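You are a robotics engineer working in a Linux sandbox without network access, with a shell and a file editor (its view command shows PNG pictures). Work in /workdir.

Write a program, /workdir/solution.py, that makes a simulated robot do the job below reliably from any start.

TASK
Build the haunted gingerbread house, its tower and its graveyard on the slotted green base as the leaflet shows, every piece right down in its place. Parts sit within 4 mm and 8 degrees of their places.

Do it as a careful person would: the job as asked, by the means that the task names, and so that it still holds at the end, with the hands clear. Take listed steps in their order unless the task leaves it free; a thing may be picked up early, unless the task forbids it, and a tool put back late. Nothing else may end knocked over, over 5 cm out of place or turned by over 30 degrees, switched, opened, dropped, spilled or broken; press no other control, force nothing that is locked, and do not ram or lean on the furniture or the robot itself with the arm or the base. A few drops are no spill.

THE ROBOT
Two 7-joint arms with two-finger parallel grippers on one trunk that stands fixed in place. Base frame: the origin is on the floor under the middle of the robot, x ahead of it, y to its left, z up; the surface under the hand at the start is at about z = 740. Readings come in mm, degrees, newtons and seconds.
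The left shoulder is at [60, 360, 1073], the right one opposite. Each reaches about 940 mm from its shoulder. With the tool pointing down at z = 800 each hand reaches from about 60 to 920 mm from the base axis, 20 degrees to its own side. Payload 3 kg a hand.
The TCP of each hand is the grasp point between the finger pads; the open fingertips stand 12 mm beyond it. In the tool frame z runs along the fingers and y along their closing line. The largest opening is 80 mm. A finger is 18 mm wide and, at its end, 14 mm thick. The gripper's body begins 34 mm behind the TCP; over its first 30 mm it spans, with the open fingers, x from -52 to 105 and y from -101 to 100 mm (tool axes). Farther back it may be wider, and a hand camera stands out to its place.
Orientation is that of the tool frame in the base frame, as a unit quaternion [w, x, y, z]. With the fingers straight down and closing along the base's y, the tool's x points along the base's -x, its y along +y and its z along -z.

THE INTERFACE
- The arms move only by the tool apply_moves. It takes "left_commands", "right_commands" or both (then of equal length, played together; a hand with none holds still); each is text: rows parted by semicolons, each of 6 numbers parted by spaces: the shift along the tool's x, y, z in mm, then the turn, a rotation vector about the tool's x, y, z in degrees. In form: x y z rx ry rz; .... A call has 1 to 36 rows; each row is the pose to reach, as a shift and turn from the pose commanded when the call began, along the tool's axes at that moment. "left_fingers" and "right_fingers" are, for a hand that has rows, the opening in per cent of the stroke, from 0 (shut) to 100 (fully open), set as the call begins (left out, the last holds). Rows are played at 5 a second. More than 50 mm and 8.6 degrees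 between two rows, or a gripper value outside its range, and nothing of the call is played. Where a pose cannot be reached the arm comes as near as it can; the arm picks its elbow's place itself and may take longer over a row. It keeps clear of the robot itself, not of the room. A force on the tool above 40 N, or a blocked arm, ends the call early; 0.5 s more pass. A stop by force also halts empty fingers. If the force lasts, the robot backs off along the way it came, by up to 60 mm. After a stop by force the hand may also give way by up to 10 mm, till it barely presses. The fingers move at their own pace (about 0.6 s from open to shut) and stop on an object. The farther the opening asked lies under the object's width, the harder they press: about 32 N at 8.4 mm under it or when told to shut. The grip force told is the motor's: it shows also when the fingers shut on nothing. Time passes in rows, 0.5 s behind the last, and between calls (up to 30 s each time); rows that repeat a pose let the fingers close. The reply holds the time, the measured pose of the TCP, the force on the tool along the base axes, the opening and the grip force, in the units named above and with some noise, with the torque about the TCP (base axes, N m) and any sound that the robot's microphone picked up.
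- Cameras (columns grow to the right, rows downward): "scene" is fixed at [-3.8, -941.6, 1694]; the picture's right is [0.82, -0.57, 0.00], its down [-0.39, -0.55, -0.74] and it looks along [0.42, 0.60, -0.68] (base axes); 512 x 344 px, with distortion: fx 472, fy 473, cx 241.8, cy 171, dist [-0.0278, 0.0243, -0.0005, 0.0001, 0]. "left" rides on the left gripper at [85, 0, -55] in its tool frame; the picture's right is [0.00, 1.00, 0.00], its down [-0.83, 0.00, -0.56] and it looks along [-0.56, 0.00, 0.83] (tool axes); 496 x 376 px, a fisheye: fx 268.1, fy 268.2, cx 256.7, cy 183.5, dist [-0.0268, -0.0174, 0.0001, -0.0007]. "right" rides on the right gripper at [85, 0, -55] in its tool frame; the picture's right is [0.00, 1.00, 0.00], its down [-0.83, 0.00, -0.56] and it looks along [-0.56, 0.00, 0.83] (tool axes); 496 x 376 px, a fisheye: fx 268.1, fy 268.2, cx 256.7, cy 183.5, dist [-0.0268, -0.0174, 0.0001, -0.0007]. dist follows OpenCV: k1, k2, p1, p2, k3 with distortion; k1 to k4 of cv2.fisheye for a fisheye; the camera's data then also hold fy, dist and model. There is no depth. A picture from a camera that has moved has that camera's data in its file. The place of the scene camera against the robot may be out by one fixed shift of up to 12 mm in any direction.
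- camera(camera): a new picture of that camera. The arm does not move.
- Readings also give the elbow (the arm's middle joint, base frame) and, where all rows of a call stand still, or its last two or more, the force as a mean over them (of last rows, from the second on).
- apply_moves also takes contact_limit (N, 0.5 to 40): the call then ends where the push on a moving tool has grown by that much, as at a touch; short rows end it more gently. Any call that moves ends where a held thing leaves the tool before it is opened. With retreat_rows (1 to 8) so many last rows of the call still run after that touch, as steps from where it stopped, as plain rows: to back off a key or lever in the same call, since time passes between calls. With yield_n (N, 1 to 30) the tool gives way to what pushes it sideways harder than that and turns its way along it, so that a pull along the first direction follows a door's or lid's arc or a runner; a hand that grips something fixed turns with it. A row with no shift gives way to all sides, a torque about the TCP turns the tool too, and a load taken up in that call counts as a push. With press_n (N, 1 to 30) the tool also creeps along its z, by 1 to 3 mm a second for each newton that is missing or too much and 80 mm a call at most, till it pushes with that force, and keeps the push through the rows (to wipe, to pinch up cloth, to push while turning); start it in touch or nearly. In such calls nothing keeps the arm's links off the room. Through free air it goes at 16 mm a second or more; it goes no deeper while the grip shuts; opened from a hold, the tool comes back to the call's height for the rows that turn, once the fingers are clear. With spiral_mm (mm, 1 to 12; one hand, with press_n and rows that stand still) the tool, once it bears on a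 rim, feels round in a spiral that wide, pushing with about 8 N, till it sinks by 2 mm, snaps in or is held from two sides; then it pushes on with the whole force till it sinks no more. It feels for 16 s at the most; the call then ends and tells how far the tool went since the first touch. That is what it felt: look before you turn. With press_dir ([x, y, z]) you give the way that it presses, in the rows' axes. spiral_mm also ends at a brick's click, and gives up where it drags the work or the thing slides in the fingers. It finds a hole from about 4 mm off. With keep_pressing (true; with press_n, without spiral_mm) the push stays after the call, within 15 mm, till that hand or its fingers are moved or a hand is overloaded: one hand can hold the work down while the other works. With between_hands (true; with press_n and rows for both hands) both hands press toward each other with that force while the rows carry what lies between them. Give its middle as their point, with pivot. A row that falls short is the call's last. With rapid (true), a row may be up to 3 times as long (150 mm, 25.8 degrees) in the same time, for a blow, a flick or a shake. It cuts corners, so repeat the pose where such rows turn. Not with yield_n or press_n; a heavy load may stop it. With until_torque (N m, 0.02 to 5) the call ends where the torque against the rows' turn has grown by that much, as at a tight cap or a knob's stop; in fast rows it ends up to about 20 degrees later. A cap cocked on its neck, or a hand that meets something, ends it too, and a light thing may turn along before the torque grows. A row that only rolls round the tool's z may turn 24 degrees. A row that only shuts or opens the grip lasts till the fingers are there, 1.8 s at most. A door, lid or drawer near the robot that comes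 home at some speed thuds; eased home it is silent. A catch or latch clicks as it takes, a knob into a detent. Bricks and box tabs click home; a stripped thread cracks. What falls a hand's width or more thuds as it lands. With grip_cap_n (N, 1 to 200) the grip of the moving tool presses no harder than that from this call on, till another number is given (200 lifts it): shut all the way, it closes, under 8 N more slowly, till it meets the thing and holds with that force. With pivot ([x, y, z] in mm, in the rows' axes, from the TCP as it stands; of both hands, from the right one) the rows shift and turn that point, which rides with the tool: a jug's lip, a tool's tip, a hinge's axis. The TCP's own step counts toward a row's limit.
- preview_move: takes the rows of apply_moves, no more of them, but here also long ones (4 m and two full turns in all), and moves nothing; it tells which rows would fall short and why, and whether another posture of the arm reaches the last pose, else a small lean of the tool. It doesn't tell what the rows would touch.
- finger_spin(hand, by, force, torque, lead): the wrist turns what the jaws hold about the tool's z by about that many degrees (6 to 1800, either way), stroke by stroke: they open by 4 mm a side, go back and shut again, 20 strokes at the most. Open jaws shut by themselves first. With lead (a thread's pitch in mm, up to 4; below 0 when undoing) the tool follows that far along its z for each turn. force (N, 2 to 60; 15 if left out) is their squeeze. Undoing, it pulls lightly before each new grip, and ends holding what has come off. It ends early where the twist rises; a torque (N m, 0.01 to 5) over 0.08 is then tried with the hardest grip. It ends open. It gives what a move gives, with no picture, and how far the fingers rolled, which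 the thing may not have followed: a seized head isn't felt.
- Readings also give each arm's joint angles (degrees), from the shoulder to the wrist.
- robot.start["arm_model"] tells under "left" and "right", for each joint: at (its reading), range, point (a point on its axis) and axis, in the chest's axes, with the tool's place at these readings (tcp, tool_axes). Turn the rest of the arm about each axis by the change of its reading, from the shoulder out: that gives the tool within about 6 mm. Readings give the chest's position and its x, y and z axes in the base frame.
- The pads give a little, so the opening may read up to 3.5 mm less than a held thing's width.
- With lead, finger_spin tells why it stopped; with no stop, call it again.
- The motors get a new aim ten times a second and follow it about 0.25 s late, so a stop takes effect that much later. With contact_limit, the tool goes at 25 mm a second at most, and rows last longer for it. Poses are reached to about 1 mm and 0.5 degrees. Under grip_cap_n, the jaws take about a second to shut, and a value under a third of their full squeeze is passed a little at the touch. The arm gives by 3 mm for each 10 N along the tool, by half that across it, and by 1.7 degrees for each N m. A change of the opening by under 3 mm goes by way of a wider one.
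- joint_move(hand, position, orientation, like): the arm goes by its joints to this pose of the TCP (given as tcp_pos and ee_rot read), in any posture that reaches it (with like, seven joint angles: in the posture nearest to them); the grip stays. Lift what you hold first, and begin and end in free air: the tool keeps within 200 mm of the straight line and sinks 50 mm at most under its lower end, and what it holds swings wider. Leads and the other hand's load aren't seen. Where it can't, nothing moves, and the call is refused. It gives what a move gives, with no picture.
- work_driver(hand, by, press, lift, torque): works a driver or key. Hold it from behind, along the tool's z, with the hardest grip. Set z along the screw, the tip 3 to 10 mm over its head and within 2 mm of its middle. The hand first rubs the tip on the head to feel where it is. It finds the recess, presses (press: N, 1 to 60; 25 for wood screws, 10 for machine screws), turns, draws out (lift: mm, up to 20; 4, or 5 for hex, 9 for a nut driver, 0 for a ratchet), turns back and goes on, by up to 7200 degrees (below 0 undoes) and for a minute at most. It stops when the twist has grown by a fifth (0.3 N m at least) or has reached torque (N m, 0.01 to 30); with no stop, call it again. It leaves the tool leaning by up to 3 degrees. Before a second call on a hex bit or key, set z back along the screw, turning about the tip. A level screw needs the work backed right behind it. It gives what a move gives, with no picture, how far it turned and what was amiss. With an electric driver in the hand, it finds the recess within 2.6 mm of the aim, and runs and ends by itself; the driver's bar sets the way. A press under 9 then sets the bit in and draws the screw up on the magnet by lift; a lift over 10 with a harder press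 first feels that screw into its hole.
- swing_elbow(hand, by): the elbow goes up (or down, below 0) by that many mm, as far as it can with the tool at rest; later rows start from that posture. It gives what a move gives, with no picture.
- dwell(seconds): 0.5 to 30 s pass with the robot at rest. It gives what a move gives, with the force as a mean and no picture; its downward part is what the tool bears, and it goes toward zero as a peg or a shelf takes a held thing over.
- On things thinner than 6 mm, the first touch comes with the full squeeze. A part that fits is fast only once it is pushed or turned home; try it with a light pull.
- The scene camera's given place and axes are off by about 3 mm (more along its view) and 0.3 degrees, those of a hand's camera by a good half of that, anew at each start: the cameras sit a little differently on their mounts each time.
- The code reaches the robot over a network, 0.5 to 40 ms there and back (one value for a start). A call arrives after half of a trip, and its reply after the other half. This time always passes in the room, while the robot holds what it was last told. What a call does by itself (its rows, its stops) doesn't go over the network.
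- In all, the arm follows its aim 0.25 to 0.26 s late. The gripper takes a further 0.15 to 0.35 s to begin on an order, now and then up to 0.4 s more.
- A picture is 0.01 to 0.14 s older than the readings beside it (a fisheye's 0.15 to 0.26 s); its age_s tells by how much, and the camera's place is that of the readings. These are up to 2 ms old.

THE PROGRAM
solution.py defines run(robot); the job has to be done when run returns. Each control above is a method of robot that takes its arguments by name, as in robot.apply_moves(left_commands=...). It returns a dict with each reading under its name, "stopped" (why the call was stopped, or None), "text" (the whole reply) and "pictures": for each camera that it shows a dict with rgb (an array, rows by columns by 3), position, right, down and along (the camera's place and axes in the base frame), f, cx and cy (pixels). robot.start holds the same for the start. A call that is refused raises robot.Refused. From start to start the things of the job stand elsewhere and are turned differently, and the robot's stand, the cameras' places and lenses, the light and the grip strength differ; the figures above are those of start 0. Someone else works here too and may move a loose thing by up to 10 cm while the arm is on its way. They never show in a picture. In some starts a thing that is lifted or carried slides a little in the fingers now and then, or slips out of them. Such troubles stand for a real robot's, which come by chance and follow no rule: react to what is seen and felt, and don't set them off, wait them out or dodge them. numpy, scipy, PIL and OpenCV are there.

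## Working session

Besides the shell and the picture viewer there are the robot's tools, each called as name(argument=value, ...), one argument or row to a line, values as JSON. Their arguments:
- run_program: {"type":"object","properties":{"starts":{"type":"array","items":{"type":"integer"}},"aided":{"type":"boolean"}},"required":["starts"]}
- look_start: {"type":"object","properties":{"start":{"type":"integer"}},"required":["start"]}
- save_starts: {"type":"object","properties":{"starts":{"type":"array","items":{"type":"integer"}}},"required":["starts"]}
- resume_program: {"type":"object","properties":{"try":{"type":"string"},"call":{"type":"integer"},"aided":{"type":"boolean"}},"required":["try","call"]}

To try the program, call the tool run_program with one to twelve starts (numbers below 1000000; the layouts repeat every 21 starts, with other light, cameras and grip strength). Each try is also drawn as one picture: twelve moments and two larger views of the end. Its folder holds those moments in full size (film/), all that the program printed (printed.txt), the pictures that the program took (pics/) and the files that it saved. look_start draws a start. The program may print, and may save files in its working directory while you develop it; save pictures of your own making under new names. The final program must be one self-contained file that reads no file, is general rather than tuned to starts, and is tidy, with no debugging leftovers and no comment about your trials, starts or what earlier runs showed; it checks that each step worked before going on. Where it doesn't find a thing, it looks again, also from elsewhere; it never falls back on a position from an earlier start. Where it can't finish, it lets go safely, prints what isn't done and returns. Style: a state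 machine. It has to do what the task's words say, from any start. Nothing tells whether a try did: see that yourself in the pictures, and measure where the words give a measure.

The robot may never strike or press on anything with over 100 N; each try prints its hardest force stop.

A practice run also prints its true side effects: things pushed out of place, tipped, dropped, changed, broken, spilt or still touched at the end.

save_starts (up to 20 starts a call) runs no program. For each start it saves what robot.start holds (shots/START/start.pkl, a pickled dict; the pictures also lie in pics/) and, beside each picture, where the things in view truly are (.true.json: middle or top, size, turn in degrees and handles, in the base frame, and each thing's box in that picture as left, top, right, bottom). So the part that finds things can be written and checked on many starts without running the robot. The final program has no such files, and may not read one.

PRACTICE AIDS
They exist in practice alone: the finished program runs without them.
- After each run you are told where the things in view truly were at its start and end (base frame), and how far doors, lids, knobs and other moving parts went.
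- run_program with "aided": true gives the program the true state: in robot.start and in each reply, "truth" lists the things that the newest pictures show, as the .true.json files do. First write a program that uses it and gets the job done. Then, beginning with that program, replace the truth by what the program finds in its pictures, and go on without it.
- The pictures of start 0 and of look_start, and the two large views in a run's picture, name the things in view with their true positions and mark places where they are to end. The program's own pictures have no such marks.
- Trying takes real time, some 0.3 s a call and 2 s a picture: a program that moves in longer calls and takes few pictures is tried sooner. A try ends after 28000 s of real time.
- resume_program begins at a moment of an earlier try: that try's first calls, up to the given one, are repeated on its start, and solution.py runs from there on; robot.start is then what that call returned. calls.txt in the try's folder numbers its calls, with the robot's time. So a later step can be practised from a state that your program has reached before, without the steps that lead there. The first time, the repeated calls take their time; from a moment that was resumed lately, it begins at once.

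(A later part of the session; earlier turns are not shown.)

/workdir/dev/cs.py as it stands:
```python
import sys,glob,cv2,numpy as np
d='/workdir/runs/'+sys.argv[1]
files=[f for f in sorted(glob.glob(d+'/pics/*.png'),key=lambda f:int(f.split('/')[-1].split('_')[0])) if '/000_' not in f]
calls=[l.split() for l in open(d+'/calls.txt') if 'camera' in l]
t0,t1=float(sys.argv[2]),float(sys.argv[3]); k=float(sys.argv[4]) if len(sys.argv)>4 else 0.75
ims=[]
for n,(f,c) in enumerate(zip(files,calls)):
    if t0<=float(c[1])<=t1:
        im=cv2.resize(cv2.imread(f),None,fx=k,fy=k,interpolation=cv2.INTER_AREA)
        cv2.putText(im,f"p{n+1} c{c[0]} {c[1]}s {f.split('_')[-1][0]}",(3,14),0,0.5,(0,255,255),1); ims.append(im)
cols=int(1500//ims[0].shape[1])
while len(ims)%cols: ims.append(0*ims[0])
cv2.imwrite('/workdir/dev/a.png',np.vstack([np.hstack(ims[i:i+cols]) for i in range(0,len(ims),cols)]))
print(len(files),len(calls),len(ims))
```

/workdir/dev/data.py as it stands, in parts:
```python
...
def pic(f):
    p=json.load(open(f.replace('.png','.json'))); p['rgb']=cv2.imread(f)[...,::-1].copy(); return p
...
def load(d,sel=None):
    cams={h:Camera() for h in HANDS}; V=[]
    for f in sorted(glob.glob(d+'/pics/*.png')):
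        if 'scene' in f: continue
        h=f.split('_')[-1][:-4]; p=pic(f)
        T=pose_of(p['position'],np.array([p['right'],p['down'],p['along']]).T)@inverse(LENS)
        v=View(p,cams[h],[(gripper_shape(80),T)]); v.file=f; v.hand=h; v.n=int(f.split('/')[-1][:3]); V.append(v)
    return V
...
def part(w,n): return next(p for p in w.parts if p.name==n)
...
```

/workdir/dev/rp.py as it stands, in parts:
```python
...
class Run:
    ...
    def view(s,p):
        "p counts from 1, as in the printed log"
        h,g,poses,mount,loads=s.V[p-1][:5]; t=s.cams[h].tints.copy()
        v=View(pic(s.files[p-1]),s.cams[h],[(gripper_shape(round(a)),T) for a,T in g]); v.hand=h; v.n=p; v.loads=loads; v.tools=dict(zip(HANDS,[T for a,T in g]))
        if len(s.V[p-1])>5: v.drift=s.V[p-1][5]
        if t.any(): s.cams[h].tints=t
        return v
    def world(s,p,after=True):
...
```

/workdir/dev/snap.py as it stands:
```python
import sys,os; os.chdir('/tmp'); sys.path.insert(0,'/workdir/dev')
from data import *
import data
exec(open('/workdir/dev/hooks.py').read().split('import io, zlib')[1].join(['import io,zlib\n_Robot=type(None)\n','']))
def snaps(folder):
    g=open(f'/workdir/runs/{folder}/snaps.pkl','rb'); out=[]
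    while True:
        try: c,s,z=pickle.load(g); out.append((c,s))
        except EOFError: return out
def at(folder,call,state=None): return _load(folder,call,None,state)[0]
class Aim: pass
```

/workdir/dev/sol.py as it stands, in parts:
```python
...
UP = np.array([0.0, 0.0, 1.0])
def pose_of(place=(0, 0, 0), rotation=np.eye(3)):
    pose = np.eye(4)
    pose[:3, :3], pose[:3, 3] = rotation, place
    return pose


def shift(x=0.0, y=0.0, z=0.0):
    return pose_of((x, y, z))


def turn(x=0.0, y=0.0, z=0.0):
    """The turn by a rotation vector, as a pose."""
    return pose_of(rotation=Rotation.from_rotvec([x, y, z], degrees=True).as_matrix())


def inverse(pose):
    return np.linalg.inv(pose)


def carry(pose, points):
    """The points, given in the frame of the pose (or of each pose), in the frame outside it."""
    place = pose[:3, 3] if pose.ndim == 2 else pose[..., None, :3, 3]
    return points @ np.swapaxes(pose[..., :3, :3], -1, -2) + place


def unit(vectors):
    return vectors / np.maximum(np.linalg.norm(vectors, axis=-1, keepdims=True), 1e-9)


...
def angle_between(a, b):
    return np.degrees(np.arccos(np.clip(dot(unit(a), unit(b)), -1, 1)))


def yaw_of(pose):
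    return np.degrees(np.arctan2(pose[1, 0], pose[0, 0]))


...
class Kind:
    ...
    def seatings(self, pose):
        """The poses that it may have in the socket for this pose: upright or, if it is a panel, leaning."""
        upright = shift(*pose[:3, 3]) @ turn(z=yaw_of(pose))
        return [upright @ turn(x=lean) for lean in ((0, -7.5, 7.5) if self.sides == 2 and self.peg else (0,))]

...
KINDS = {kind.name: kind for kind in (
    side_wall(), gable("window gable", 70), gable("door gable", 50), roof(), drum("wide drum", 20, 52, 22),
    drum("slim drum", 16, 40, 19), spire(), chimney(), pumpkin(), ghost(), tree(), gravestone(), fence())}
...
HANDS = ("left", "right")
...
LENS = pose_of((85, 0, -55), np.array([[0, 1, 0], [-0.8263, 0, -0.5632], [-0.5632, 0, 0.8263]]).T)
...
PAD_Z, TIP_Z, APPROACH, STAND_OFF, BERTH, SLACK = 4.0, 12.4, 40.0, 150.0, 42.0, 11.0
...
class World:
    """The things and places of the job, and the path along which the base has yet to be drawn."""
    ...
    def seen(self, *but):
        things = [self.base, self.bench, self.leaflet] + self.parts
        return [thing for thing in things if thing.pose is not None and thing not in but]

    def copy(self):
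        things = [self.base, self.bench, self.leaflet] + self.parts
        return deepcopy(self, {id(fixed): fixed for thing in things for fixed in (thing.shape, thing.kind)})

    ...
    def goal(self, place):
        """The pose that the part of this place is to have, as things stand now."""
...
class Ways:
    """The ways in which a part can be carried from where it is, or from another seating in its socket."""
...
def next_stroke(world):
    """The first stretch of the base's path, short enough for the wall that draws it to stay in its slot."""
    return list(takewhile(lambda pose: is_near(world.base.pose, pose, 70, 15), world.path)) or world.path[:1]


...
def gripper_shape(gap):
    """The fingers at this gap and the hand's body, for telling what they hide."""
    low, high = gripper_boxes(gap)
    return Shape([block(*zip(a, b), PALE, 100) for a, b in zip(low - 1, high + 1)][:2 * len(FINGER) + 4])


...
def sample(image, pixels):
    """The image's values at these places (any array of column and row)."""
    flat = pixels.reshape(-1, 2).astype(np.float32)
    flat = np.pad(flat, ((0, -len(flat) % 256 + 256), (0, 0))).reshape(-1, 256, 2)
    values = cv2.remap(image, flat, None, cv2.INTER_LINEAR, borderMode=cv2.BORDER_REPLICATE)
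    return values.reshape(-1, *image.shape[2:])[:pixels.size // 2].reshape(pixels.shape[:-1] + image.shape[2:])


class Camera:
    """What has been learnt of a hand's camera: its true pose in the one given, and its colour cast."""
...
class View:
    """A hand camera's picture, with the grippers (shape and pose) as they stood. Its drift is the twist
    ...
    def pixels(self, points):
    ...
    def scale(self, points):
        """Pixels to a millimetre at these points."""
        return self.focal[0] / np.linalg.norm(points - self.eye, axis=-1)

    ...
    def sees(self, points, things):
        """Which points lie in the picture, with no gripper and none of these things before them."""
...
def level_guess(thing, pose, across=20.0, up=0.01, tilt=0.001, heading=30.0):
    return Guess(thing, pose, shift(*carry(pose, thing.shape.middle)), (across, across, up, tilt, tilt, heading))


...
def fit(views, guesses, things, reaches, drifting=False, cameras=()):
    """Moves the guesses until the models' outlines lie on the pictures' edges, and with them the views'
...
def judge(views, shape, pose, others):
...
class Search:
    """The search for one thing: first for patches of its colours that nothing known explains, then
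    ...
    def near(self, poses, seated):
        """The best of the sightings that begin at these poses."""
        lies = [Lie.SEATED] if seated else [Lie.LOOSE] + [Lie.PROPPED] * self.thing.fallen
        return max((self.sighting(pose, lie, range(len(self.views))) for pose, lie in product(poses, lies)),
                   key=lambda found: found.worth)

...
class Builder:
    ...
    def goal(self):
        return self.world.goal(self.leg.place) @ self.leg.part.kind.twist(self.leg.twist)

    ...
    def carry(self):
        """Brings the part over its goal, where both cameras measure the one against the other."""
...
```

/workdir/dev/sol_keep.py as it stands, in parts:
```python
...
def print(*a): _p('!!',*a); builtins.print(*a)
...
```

View /workdir/dev/a.png

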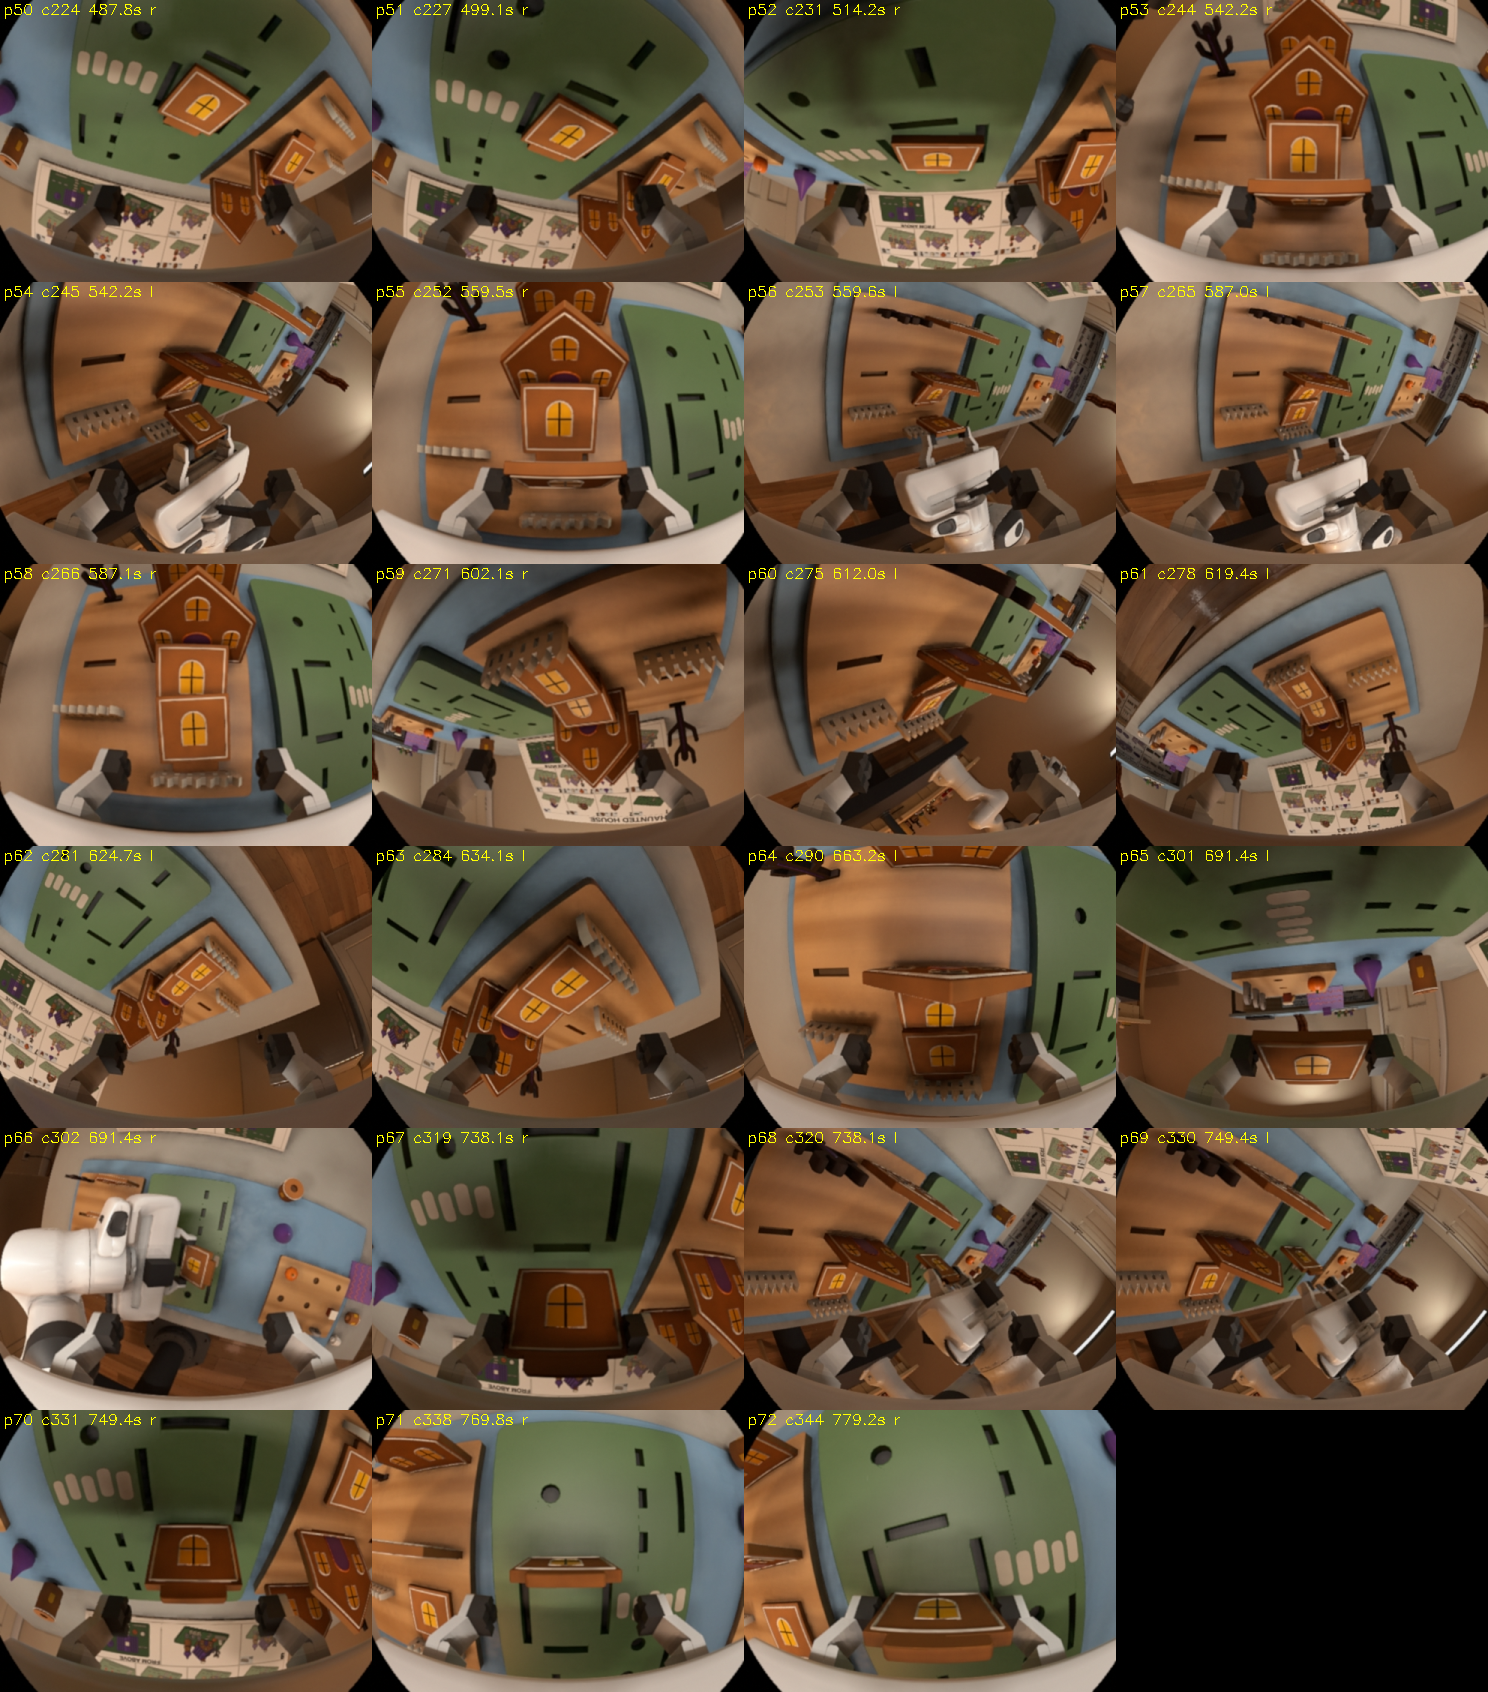

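```bash
cd /workdir; grep -n -B4 -A1 "\] draw" runs/032_start234/dbg.txt | cut -c1-170 | head -90; ls runs | grep -E "start(150|234|129|108|45|87|3|24|66)$"
```

```text
75-[290s c154 p35 cpu0.7] pick
76-    find_ground base p36 True [17.5, -0.1, -0.0, -0.0, 0.0, 0.2] e0.85 n1793 w1.02 
77-    follow_ground base p36 True [0.0, 0.3, 0.0, -0.0, 0.0, 0.3] e0.85 n1796  
78-      stop: stopped in row 3 (right hand): the force on the tool changed by as muc F [4.3, 0.5, 0.5]  []
79:[299s c160 p36 cpu10.1] draw
80-    follow_ground base p37 True [0.0, 0.3, 0.0, -0.0, -0.0, 0.0] e0.86 n2229  
--
84-    confirm side wall p38 True [0.1, -0.7, -1.0, 1.1, 0.0, -0.5] e0.99 n703 w1.29 
85-[329s c173 p38 cpu0.6] pick
86-    find_ground base p39 True [0.0, 0.1, 0.0, -0.0, -0.0, 0.3] e0.82 n2284 w0.98 
87-    follow_ground base p39 True [0.3, -0.0, 0.0, 0.0, 0.0, 0.5] e0.82 n2285  
88:[337s c179 p39 cpu9.5] draw
89-    follow_ground base p40 True [0.0, 0.1, 0.0, -0.0, 0.0, 0.1] e0.94 n2267  
--
93-    confirm side wall p41 True [-0.2, 1.6, -0.8, -0.3, 0.1, -0.4] e0.78 n788 w1.03 
94-[368s c191 p41 cpu0.6] pick
95-    find_ground base p42 True [0.1, -0.2, -0.0, 0.0, -0.0, 0.2] e0.89 n1513 w1.09 
96-    follow_ground base p42 True [0.2, 0.2, 0.0, 0.0, 0.0, 0.3] e0.89 n1504  
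97:[377s c197 p42 cpu8.9] draw
98-    follow_ground base p43 True [0.2, 0.1, 0.0, 0.0, 0.0, 0.1] e0.91 n1907  
--
102-    confirm side wall p44 True [0.2, -1.5, -1.2, 0.7, 0.1, -0.8] e0.84 n804 w1.17 
103-[406s c209 p44 cpu0.6] pick
104-    find_ground base p45 True [-0.3, 0.1, 0.0, -0.0, -0.0, 0.3] e0.87 n2296 w0.96 
105-    follow_ground base p45 True [0.3, 0.1, 0.0, -0.0, 0.0, 0.2] e0.87 n2300  
106:[415s c215 p45 cpu9.4] draw
107-    follow_ground base p46 True [0.2, 0.3, 0.0, -0.0, 0.0, 0.1] e0.92 n2345  
--
111-    confirm side wall p47 True [-0.1, -0.1, -1.1, 0.4, -0.0, -1.2] e0.84 n815 w1.13 
112-[436s c227 p47 cpu0.6] pick
113-    find_ground base p48 True [-0.1, 0.1, 0.0, 0.0, -0.0, 0.2] e0.89 n2316 w0.99 
114-    follow_ground base p48 True [0.1, 0.3, 0.0, -0.0, -0.0, 0.3] e0.89 n2316  
115:[445s c233 p48 cpu9.7] draw
116-    follow_ground base p49 True [0.1, 0.2, 0.0, -0.0, 0.0, 0.1] e0.93 n2366  
--
120-    confirm side wall p50 True [0.0, 0.1, -1.2, 0.4, -0.0, -0.6] e0.81 n814 w1.11 
121-[465s c243 p50 cpu0.6] pick
122-    find_ground base p51 True [-0.0, 0.0, 0.0, 0.0, -0.0, 0.1] e0.90 n2318 w1.03 
123-    follow_ground base p51 True [0.0, 0.2, 0.0, -0.0, -0.0, 0.3] e0.90 n2318  
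124:[476s c249 p51 cpu9.6] draw
125-    follow_ground base p52 True [0.1, 0.2, 0.0, -0.0, 0.0, 0.1] e0.94 n2371  
--
129-    confirm side wall p53 True [-0.0, -0.2, -1.2, 0.3, -0.1, -1.0] e0.83 n803 w1.13 
130-[497s c261 p53 cpu0.6] pick
131-    find_ground base p54 True [-0.1, 0.2, 0.0, 0.0, -0.0, 0.3] e0.92 n2316 w1.06 
132-    follow_ground base p54 True [0.0, 0.2, 0.0, -0.0, -0.0, 0.4] e0.92 n2318  
133:[511s c268 p54 cpu9.4] draw
134-    follow_ground base p55 True [0.0, 0.2, 0.0, -0.0, 0.0, 0.1] e0.95 n2331  
--
138-    confirm side wall p56 True [-0.2, 1.5, -0.8, -0.1, -0.2, -0.8] e0.78 n799 w1.08 
139-[539s c278 p56 cpu0.7] pick
140-    find_ground base p57 True [0.1, -0.3, -0.0, -0.0, 0.0, 0.2] e0.85 n1496 w1.02 
141-    follow_ground base p57 True [-0.1, -0.1, 0.0, -0.0, -0.0, 0.2] e0.84 n1504  
142:[561s c286 p57 cpu9.6] draw
143-    find_ground base p66 True [-0.2, -0.2, -0.0, 0.0, -0.0, 0.0] e0.87 n7159 w1.13 
012_start45
022_start108
023_start129
024_start129
025_start129
026_start150
027_start150
028_start150
029_start150
032_start234
```

```bash
cd /workdir/dev; python cs.py 033_start318 780 1230 0.6; for s in 3 16 19 18 17 11 12 13 14 15 20; do python - <<E
import json,glob
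f=glob.glob('/workdir/shots/$s/pics/*scene.true.json')[0]
d=json.load(open(f)); d=d if isinstance(d,list) else d.get('things',d)
print($s,[t for t in d if 'base' in str(t)][0])
E
done 2>&1 | cut -c1-200
```

```text
181 181 30
3 {'name': 'slotted garden base', 'centre': [800.0, -47.0, 760.0], 'size': [284.0, 184.0, 17.0], 'yaw': 3.0, 'tilt': 0, 'foot_top_z': [752.0, 769.0], 'box': [198, 125, 292, 190]}
16 {'name': 'slotted garden base', 'centre': [786.0, 111.0, 760.0], 'size': [284.0, 184.0, 17.0], 'yaw': 1.0, 'tilt': 0, 'foot_top_z': [752.0, 769.0], 'box': [157, 139, 264, 198]}
19 {'name': 'slotted garden base', 'centre': [710.0, -34.0, 760.0], 'size': [284.0, 184.0, 17.0], 'yaw': -16.0, 'tilt': 0, 'foot_top_z': [752.0, 769.0], 'box': [169, 142, 290, 205]}
18 {'name': 'slotted garden base', 'centre': [721.0, -103.0, 760.0], 'size': [284.0, 184.0, 17.0], 'yaw': -91.0, 'tilt': 0, 'foot_top_z': [752.0, 769.0], 'box': [219, 126, 305, 206]}
17 {'name': 'slotted garden base', 'centre': [630.0, 58.0, 760.0], 'size': [284.0, 184.0, 17.0], 'yaw': -90.0, 'tilt': 0, 'foot_top_z': [752.0, 769.0], 'box': [197, 155, 268, 209]}
11 {'name': 'slotted garden base', 'centre': [580.0, 58.0, 760.0], 'size': [284.0, 184.0, 17.0], 'yaw': -90.0, 'tilt': 0, 'foot_top_z': [752.0, 769.0], 'box': [233, 113, 294, 198]}
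12 {'name': 'slotted garden base', 'centre': [658.0, 6.0, 760.0], 'size': [284.0, 184.0, 17.0], 'yaw': 78.0, 'tilt': 0, 'foot_top_z': [752.0, 769.0], 'box': [170, 151, 256, 200]}
13 {'name': 'slotted garden base', 'centre': [642.0, -58.0, 760.0], 'size': [284.0, 184.0, 17.0], 'yaw': -173.0, 'tilt': 0, 'foot_top_z': [752.0, 769.0], 'box': [214, 136, 304, 181]}
14 {'name': 'slotted garden base', 'centre': [630.0, 58.0, 760.0], 'size': [284.0, 184.0, 17.0], 'yaw': -90.0, 'tilt': 0, 'foot_top_z': [752.0, 769.0], 'box': [198, 120, 312, 199]}
15 {'name': 'slotted garden base', 'centre': [680.0, -92.0, 760.0], 'size': [284.0, 184.0, 17.0], 'yaw': -90.0, 'tilt': 0, 'foot_top_z': [752.0, 769.0], 'box': [181, 159, 245, 229]}
20 {'name': 'slotted garden base', 'centre': [730.0, -42.0, 760.0], 'size': [284.0, 184.0, 17.0], 'yaw': -90.0, 'tilt': 0, 'foot_top_z': [752.0, 769.0], 'box': [204, 144, 277, 235]}
```

View /workdir/dev/a.png

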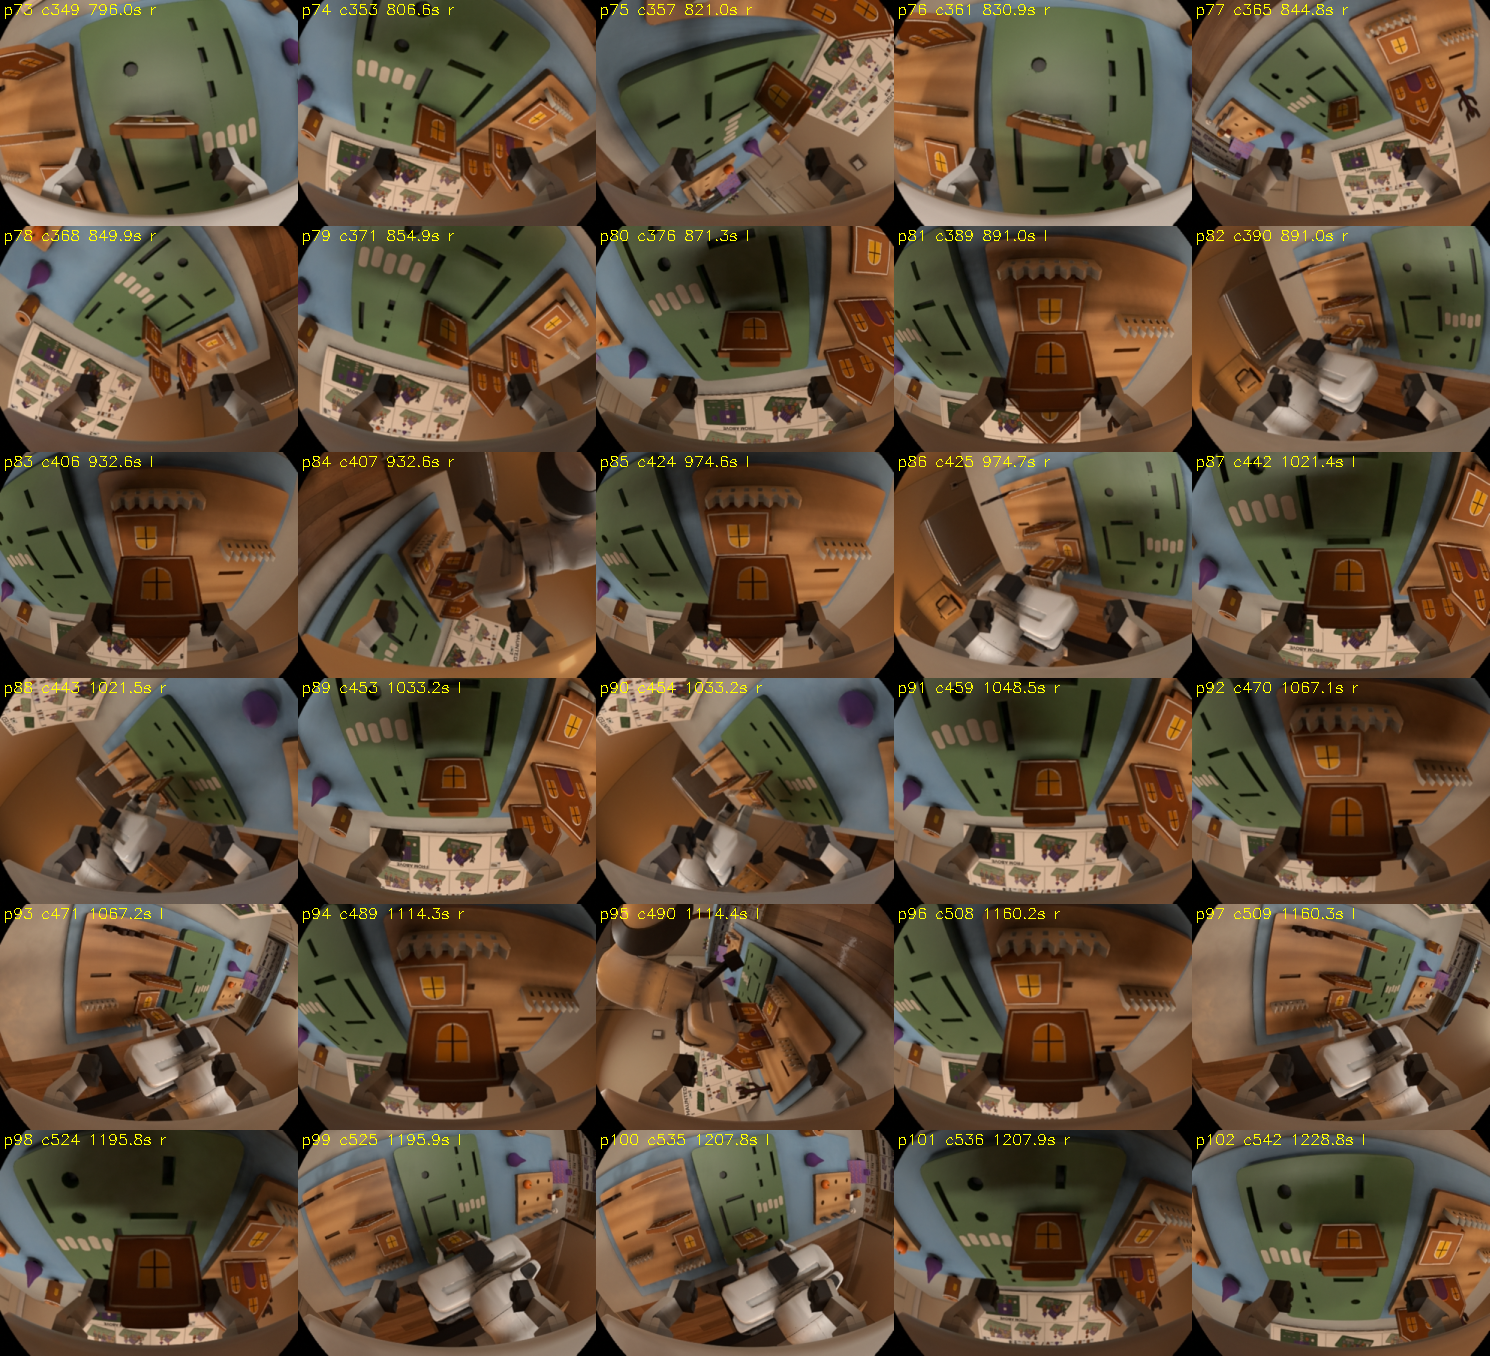

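```bash
cd /workdir/dev; export OMP_NUM_THREADS=1; cat > q4.py <<'E'
from rp import *
ims=[]
for run,ps in (('032_start234',range(1,70)),('032_start241',range(1,45))):
    R=Run(run); c=[]
    for p in ps:
        v=R.view(p); w=R.world(p)
        for t in w.parts:
            if t.name=='side wall' and t.pose is not None and t.seated:
                for s in (1,-1):
                    pts=carry(t.pose,np.array([(x,3.5*s,z) for x in (-20,0,20) for z in (10,30,50)],float))
                    q=unit(v.eye-t.middle)@t.pose[:3,1]*s
                    if q>0.5 and v.sees(pts,w.seen(t)).all(): c.append((q*v.scale(t.middle),p,t.pose.copy(),s))
    c.sort(key=lambda a:-a[0])
    for q,p,pose,s in c[:3]:
        v=R.view(p); X,Z=np.meshgrid(np.arange(-40,40,.2),np.arange(70,-10,-.2))
        pts=carry(pose,np.stack([X,0*X+3.5*s,Z],-1)); im=sample(v.rgb,v.pixels(pts))[...,::-1]; im=np.clip(im*1.3,0,255).astype(np.uint8).copy()
        for k in range(0,400,50): im[k,::4]=255; im[::4,k]=255
        ims.append(im); print(run,p,q)
cv2.imwrite('/workdir/dev/a.png',np.vstack([np.hstack(ims[:3]),np.hstack(ims[3:6])]))
E
python q4.py
cat > q5.py <<'E'
from snap import *
np.set_printoptions(precision=2,suppress=True)
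f='032_start234'
for c,s in snaps(f):
    if s=='DRAW':
        b=at(f,c,s); l=b.leg; w=b.world; end=next_stroke(w)[-1]; wall=l.part.pose
        d=inverse(wall)@end@inverse(w.base.pose)@wall
        print(c,l.hand,l.grasp[:3,3],l.grasp[:3,2],'base',w.base.pose[:2,3],round(yaw_of(w.base.pose)),'stroke at wall (along, normal)',d[:2,3],round(yaw_of(d)),b.body.reading[l.hand+'_gripper_force'])
E
python q5.py
```

```text
032_start234 39 2.159745827195788
032_start234 48 2.020423311664432
032_start234 45 2.0038631985774087
032_start241 23 1.0566556842267587
032_start241 36 0.9122621465127594
032_start241 31 0.9012722688552307
154 right [-0.   -1.37 50.76] [ 0.    0.34 -0.94] base [800.14 -46.57] 3 stroke at wall (along, normal) [  5.18 -63.58] -9 26.1
173 right [ 0.    0.69 35.94] [-0.   -0.17 -0.98] base [752.2  -52.78] -4 stroke at wall (along, normal) [-12.02  43.29] -14 25.5
191 right [-0. -0. 36.] [ 0.  0. -1.] base [703.11 -55.85] -15 stroke at wall (along, normal) [-21.45  44.01] -14 25.6
209 left [ 0.  0. 36.] [-0. -0. -1.] base [653.12 -60.4 ] -27 stroke at wall (along, normal) [-12.95   6.48] -14 26.0
227 left [ 0.  0. 36.] [-0. -0. -1.] base [638.71 -62.61] -39 stroke at wall (along, normal) [-14.3  -12.18] -15 26.3
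243 left [ 0.  0. 36.] [-0. -0. -1.] base [637.72 -70.32] -52 stroke at wall (along, normal) [-24.36 -30.14] -15 25.5
261 left [ 0.  0. 36.] [-0. -0. -1.] base [638.55 -98.53] -64 stroke at wall (along, normal) [-5.05 -2.64] -15 26.2
278 right [-0. -0. 36.] [ 0.  0. -1.] base [637.63 -93.89] -77 stroke at wall (along, normal) [ 56.64 -17.39] -13 26.6
```

View /workdir/dev/a.png

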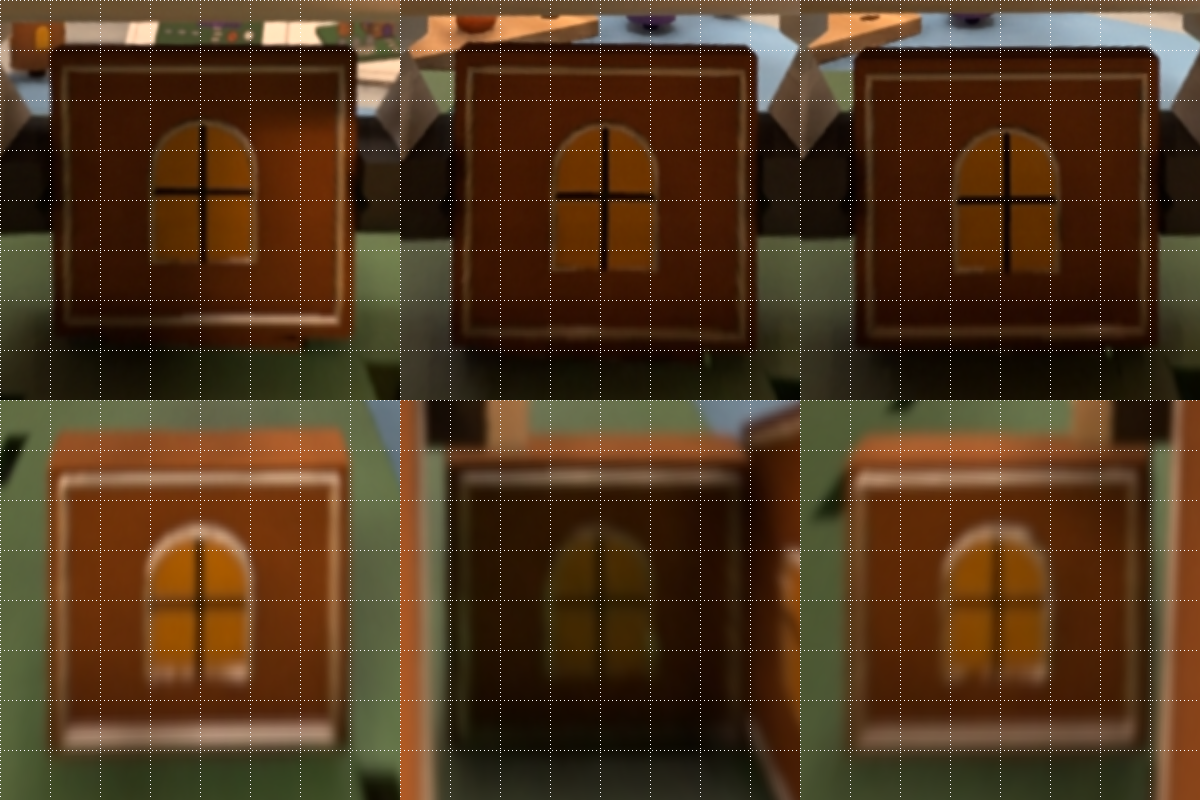

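```bash
cd /workdir/dev; export OMP_NUM_THREADS=1; cat > q6.py <<'E'
from rp import *
np.set_printoptions(precision=2,suppress=True,linewidth=200)
FL=shift(z=58)@turn(x=180); K=KINDS['side wall']
out=[]
for run in ('032_start234','032_start241','032_start245','032_start248'):
    R=Run(run)
    prev=0
    for l in R.L:
        ps=list(range(prev+1,l[2]+1)); prev=l[2]
        if not ps or l[2]>75: continue
        if l[0] not in('survey','pick','carry','check'): continue
        w=R.world(ps[-1]); views=[R.view(p) for p in ps[:12]]
        for t in w.parts:
            if t.name=='side wall' and t.pose is not None and (l[0]=='survey' or min(np.linalg.norm(t.middle-T[:3,3]) for T in views[-1].tools.values())<90):
                a,b=(judge(views,t.shape,p,w.seen(t)) for p in (t.pose,t.pose@FL))
                out.append((round(b.edges-a.edges,2),l[0],round(a.edges,2),round(a.seen)))
print([(float(a),b,float(c),d) for a,b,c,d in sorted(out,reverse=True)])
d='/workdir/runs/033_start318'
files=[f for f in sorted(glob.glob(d+'/pics/*.png'),key=lambda f:int(f.split('/')[-1].split('_')[0])) if '/000_' not in f]
cams={h:Camera() for h in HANDS}
def V(p):
    f=files[p-1]; h=f.split('_')[-1][:-4]; q=pic(f); T=pose_of(q['position'],np.array([q['right'],q['down'],q['along']]).T)@inverse(LENS)
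    return View(q,cams[h],[(gripper_shape(80),T)])
w=World(); w.bench.pose=shift(780,-92,764.5)@turn(z=-90); w.base.pose=shift(778,-46,768)@turn(z=4)
sv=[V(p) for p in range(41,50)]
fit(sv,[g:=level_guess(w.base,w.base.pose),g2:=level_guess(w.bench,w.bench.pose)],w.seen(),(6,4,3,2,1.5),True,list(cams.values())); w.base.pose,w.bench.pose=g.pose,g2.pose
t=w.parts[0]
for ps in ((69,70),(70,),(69,),(71,),(89,90),(91,),(80,),(37,38),(39,)):
    views=[V(p) for p in ps]
    fit(views,[g:=level_guess(w.base,w.base.pose,10,heading=3)],w.seen(),(8,6,4,2),True)
    if ps[0]<40: w.base.pose=shift(800,-47,768)@turn(z=3)
    else: w.base.pose=g.pose
    t.seated=True; f=Search(views,w,t).near(K.seatings(w.goal(w.places[0])),True)
    a,b=(judge(views,t.shape,p,w.seen(t)) for p in (f.pose,f.pose@FL)); print(ps,round(f.worth,2),a,b)
E
python q6.py
cat > q7.py <<'E'
from snap import *
np.set_printoptions(precision=2,suppress=True,linewidth=200)
b=at('032_start234',154,'DRAW'); w=b.world; place=w.places[0]; place.part.pose=w.goal(place); b.body.loads={h:None for h in HANDS}
ways=Ways(w,b.body.arms,place.part); ends=ways.at(next_stroke(w)[-1]@inverse(w.base.pose)@place.part.pose)
g=ways.grasps
for h,here,there in zip(HANDS,ways.start,ends):
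    c=(here.pick_cost+there.put_cost).min(0)
    for n in np.argsort(c)[:22]:
        if np.isfinite(c[n]): print(h,round(c[n],1),'w',round(g.widths[n]),(g.tools[0,n]@shift(z=PAD_Z))[:3,3],round(angle_between(g.tools[0,n,:3,2],-UP)))
E
python q7.py
```

```text
[(0.36, 'carry', 0.0, 0), (0.14, 'check', 0.54, 844), (0.14, 'carry', 0.0, 0), (0.09, 'survey', 0.45, 1242), (0.09, 'check', 0.55, 841), (0.07, 'carry', 0.0, 0), (0.06, 'pick', 0.44, 557), (0.06, 'check', 0.54, 851), (0.04, 'survey', 0.43, 2080), (0.04, 'pick', 0.5, 721), (0.04, 'check', 0.5, 841), (0.03, 'survey', 0.42, 1968), (0.02, 'survey', 0.35, 2019), (0.02, 'carry', 0.23, 55), (0.02, 'carry', 0.0, 0), (0.01, 'pick', 0.37, 569), (0.01, 'carry', 0.39, 978), (-0.0, 'survey', 0.51, 1218), (-0.0, 'survey', 0.46, 1312), (-0.01, 'survey', 0.5, 2061), (-0.01, 'survey', 0.41, 1178), (-0.01, 'pick', 0.87, 669), (-0.01, 'pick', 0.46, 632), (-0.01, 'check', 0.64, 825), (-0.01, 'carry', 0.15, 24), (-0.02, 'survey', 0.59, 867), (-0.02, 'check', 0.53, 127), (-0.02, 'carry', 0.67, 965), (-0.04, 'carry', 0.46, 136), (-0.05, 'check', 0.56, 888), (-0.05, 'check', 0.56, 880), (-0.06, 'check', 0.46, 127), (-0.06, 'check', 0.43, 121), (-0.06, 'carry', 0.63, 965), (-0.07, 'pick', 0.69, 654), (-0.08, 'check', 0.67, 652), (-0.09, 'check', 0.66, 943), (-0.09, 'carry', 0.62, 1149), (-0.09, 'carry', 0.27, 133), (-0.1, 'check', 0.74, 851), (-0.1, 'carry', 0.61, 993), (-0.11, 'survey', 0.56, 2127), (-0.11, 'pick', 0.75, 583), (-0.11, 'pick', 0.71, 651), (-0.11, 'pick', 0.65, 544), (-0.12, 'check', 0.68, 1103), (-0.12, 'check', 0.66, 1108), (-0.12, 'check', 0.62, 1074), (-0.13, 'pick', 0.75, 589), (-0.14, 'check', 0.68, 896), (-0.15, 'pick', 0.78, 799), (-0.15, 'pick', 0.78, 788), (-0.17, 'pick', 0.81, 814), (-0.17, 'carry', 0.79, 830),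 (-0.18, 'pick', 0.84, 815), (-0.18, 'pick', 0.84, 804), (-0.18, 'pick', 0.83, 803), (-0.2, 'check', 0.87, 733), (-0.21, 'carry', 0.64, 151), (-0.25, 'carry', 0.73, 1168), (-0.26, 'carry', 0.71, 1187), (-0.26, 'carry', 0.69, 1164), (-0.26, 'carry', 0.59, 145), (-0.35, 'carry', 0.8, 81), (-0.36, 'pick', 0.99, 703)]
(69, 70) 0.99 Verdict(edges=np.float64(0.7250985378771012), around=np.float64(0.08627872218696032), seen=np.float64(965.7841099007469)) Verdict(edges=np.float64(0.6362703844150787), around=np.float64(0.0024189321482425493), seen=np.float64(1082.8938893429254))
(70,) 1.12 Verdict(edges=np.float64(0.8848791487380406), around=np.float64(0.11243544845612184), seen=np.float64(657.126850494452)) Verdict(edges=np.float64(0.8044502010952969), around=np.float64(0.003631885666376483), seen=np.float64(697.9691665945504))
(69,) 0.58 Verdict(edges=np.float64(0.4318984986791335), around=np.float64(0.021003714429996843), seen=np.float64(273.19235488200206)) Verdict(edges=np.float64(0.41410043014926956), around=np.float64(0.0019287624791218994), seen=np.float64(283.9144705080709))
(71,) 0.69 Verdict(edges=np.float64(0.5313740291795065), around=np.float64(0.008795557017572076), seen=np.float64(699.8052947141828)) Verdict(edges=np.float64(0.7113354184613893), around=np.float64(0.004073781923851371), seen=np.float64(655.3798355583158))
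(89, 90) 0.97 Verdict(edges=np.float64(0.720474689622349), around=np.float64(0.10920700671026042), seen=np.float64(899.4572281231897)) Verdict(edges=np.float64(0.6122288038138453), around=np.float64(0.03272276655315218), seen=np.float64(1000.3741478115144))
(91,) 1.11 Verdict(edges=np.float64(0.8788280861430211), around=np.float64(0.11147899353496525), seen=np.float64(677.7946783039318)) Verdict(edges=np.float64(0.7864940766975788), around=np.float64(0.002087600227678595), seen=np.float64(716.0833150496074))
(80,) 0.73 Verdict(edges=np.float64(0.4162096817022954), around=np.float64(0.11028634090636086), seen=np.float64(741.184443033969)) Verdict(edges=np.float64(0.4795256404355167), around=np.float64(0.020315193815986024), seen=np.float64(748.7427547862643))
(37, 38) 1.0 Verdict(edges=np.float64(0.6822463830738156), around=np.float64(0.01714952422246039), seen=np.float64(986.8532062323306)) Verdict(edges=np.float64(0.6390312067596401), around=np.float64(0.024174143565648943), seen=np.float64(1007.2107949939596))
(39,) 0.88 Verdict(edges=np.float64(0.6999665890069865), around=np.float64(0.004428023068941335), seen=np.float64(655.1069533630255)) Verdict(edges=np.float64(0.6012984048964723), around=np.float64(0.0077647819691015404), seen=np.float64(614.9527861558472))
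left 0.8 w 61 [ 0.  0. 47.] 20
left 0.8 w 61 [ 0.  0. 47.] 20
left 0.8 w 61 [ 0.  0. 53.] 20
left 0.8 w 61 [ 0.  0. 53.] 20
left 1.1 w 61 [ 0.  0. 53.] 30
left 1.1 w 61 [ 0.  0. 53.] 30
left 1.2 w 61 [ 0.  0. 47.] 30
left 1.2 w 61 [ 0.  0. 47.] 30
left 1.9 w 7 [ 0.  0. 47.] 40
left 2.0 w 7 [ 0.  0. 53.] 40
left 2.7 w 7 [ 0.  0. 47.] 30
left 2.7 w 7 [ 0.  0. 53.] 30
left 2.8 w 7 [23.  0. 53.] 30
left 3.0 w 61 [ 0.  0. 53.] 40
left 3.0 w 61 [ 0.  0. 53.] 40
left 3.1 w 61 [ 0.  0. 47.] 40
left 3.1 w 61 [ 0.  0. 47.] 40
left 3.2 w 7 [20.  0. 48.] 30
left 3.4 w 7 [-23.   0.  53.] 50
left 3.7 w 7 [-20.   0.  48.] 50
left 6.6 w 61 [ 0.  0. 53.] 50
left 7.5 w 61 [ 0.  0. 47.] 50
right 0.5 w 61 [ 0.  0. 47.] 20
right 0.5 w 61 [ 0.  0. 47.] 20
right 0.6 w 61 [ 0.  0. 53.] 20
right 0.6 w 61 [ 0.  0. 53.] 20
right 1.0 w 61 [ 0.  0. 53.] 30
right 1.0 w 61 [ 0.  0. 53.] 30
right 1.1 w 61 [ 0.  0. 47.] 30
right 1.1 w 61 [ 0.  0. 47.] 30
right 1.2 w 61 [ 0.  0. 47.] 10
right 1.2 w 61 [ 0.  0. 47.] 10
right 1.2 w 61 [ 0.  0. 53.] 10
right 1.2 w 61 [ 0.  0. 53.] 10
right 1.7 w 7 [-20.   0.  48.] 30
right 1.7 w 7 [20.  0. 48.] 30
right 1.7 w 7 [-23.   0.  53.] 30
right 1.8 w 7 [23.  0. 53.] 30
right 2.0 w 7 [-20.   0.  48.] 40
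right 2.0 w 7 [20.  0. 48.] 40
right 2.1 w 7 [-23.   0.  53.] 20
right 2.1 w 7 [-23.   0.  53.] 40
right 2.1 w 7 [23.  0. 53.] 40
right 2.1 w 7 [-20.   0.  48.] 20
```

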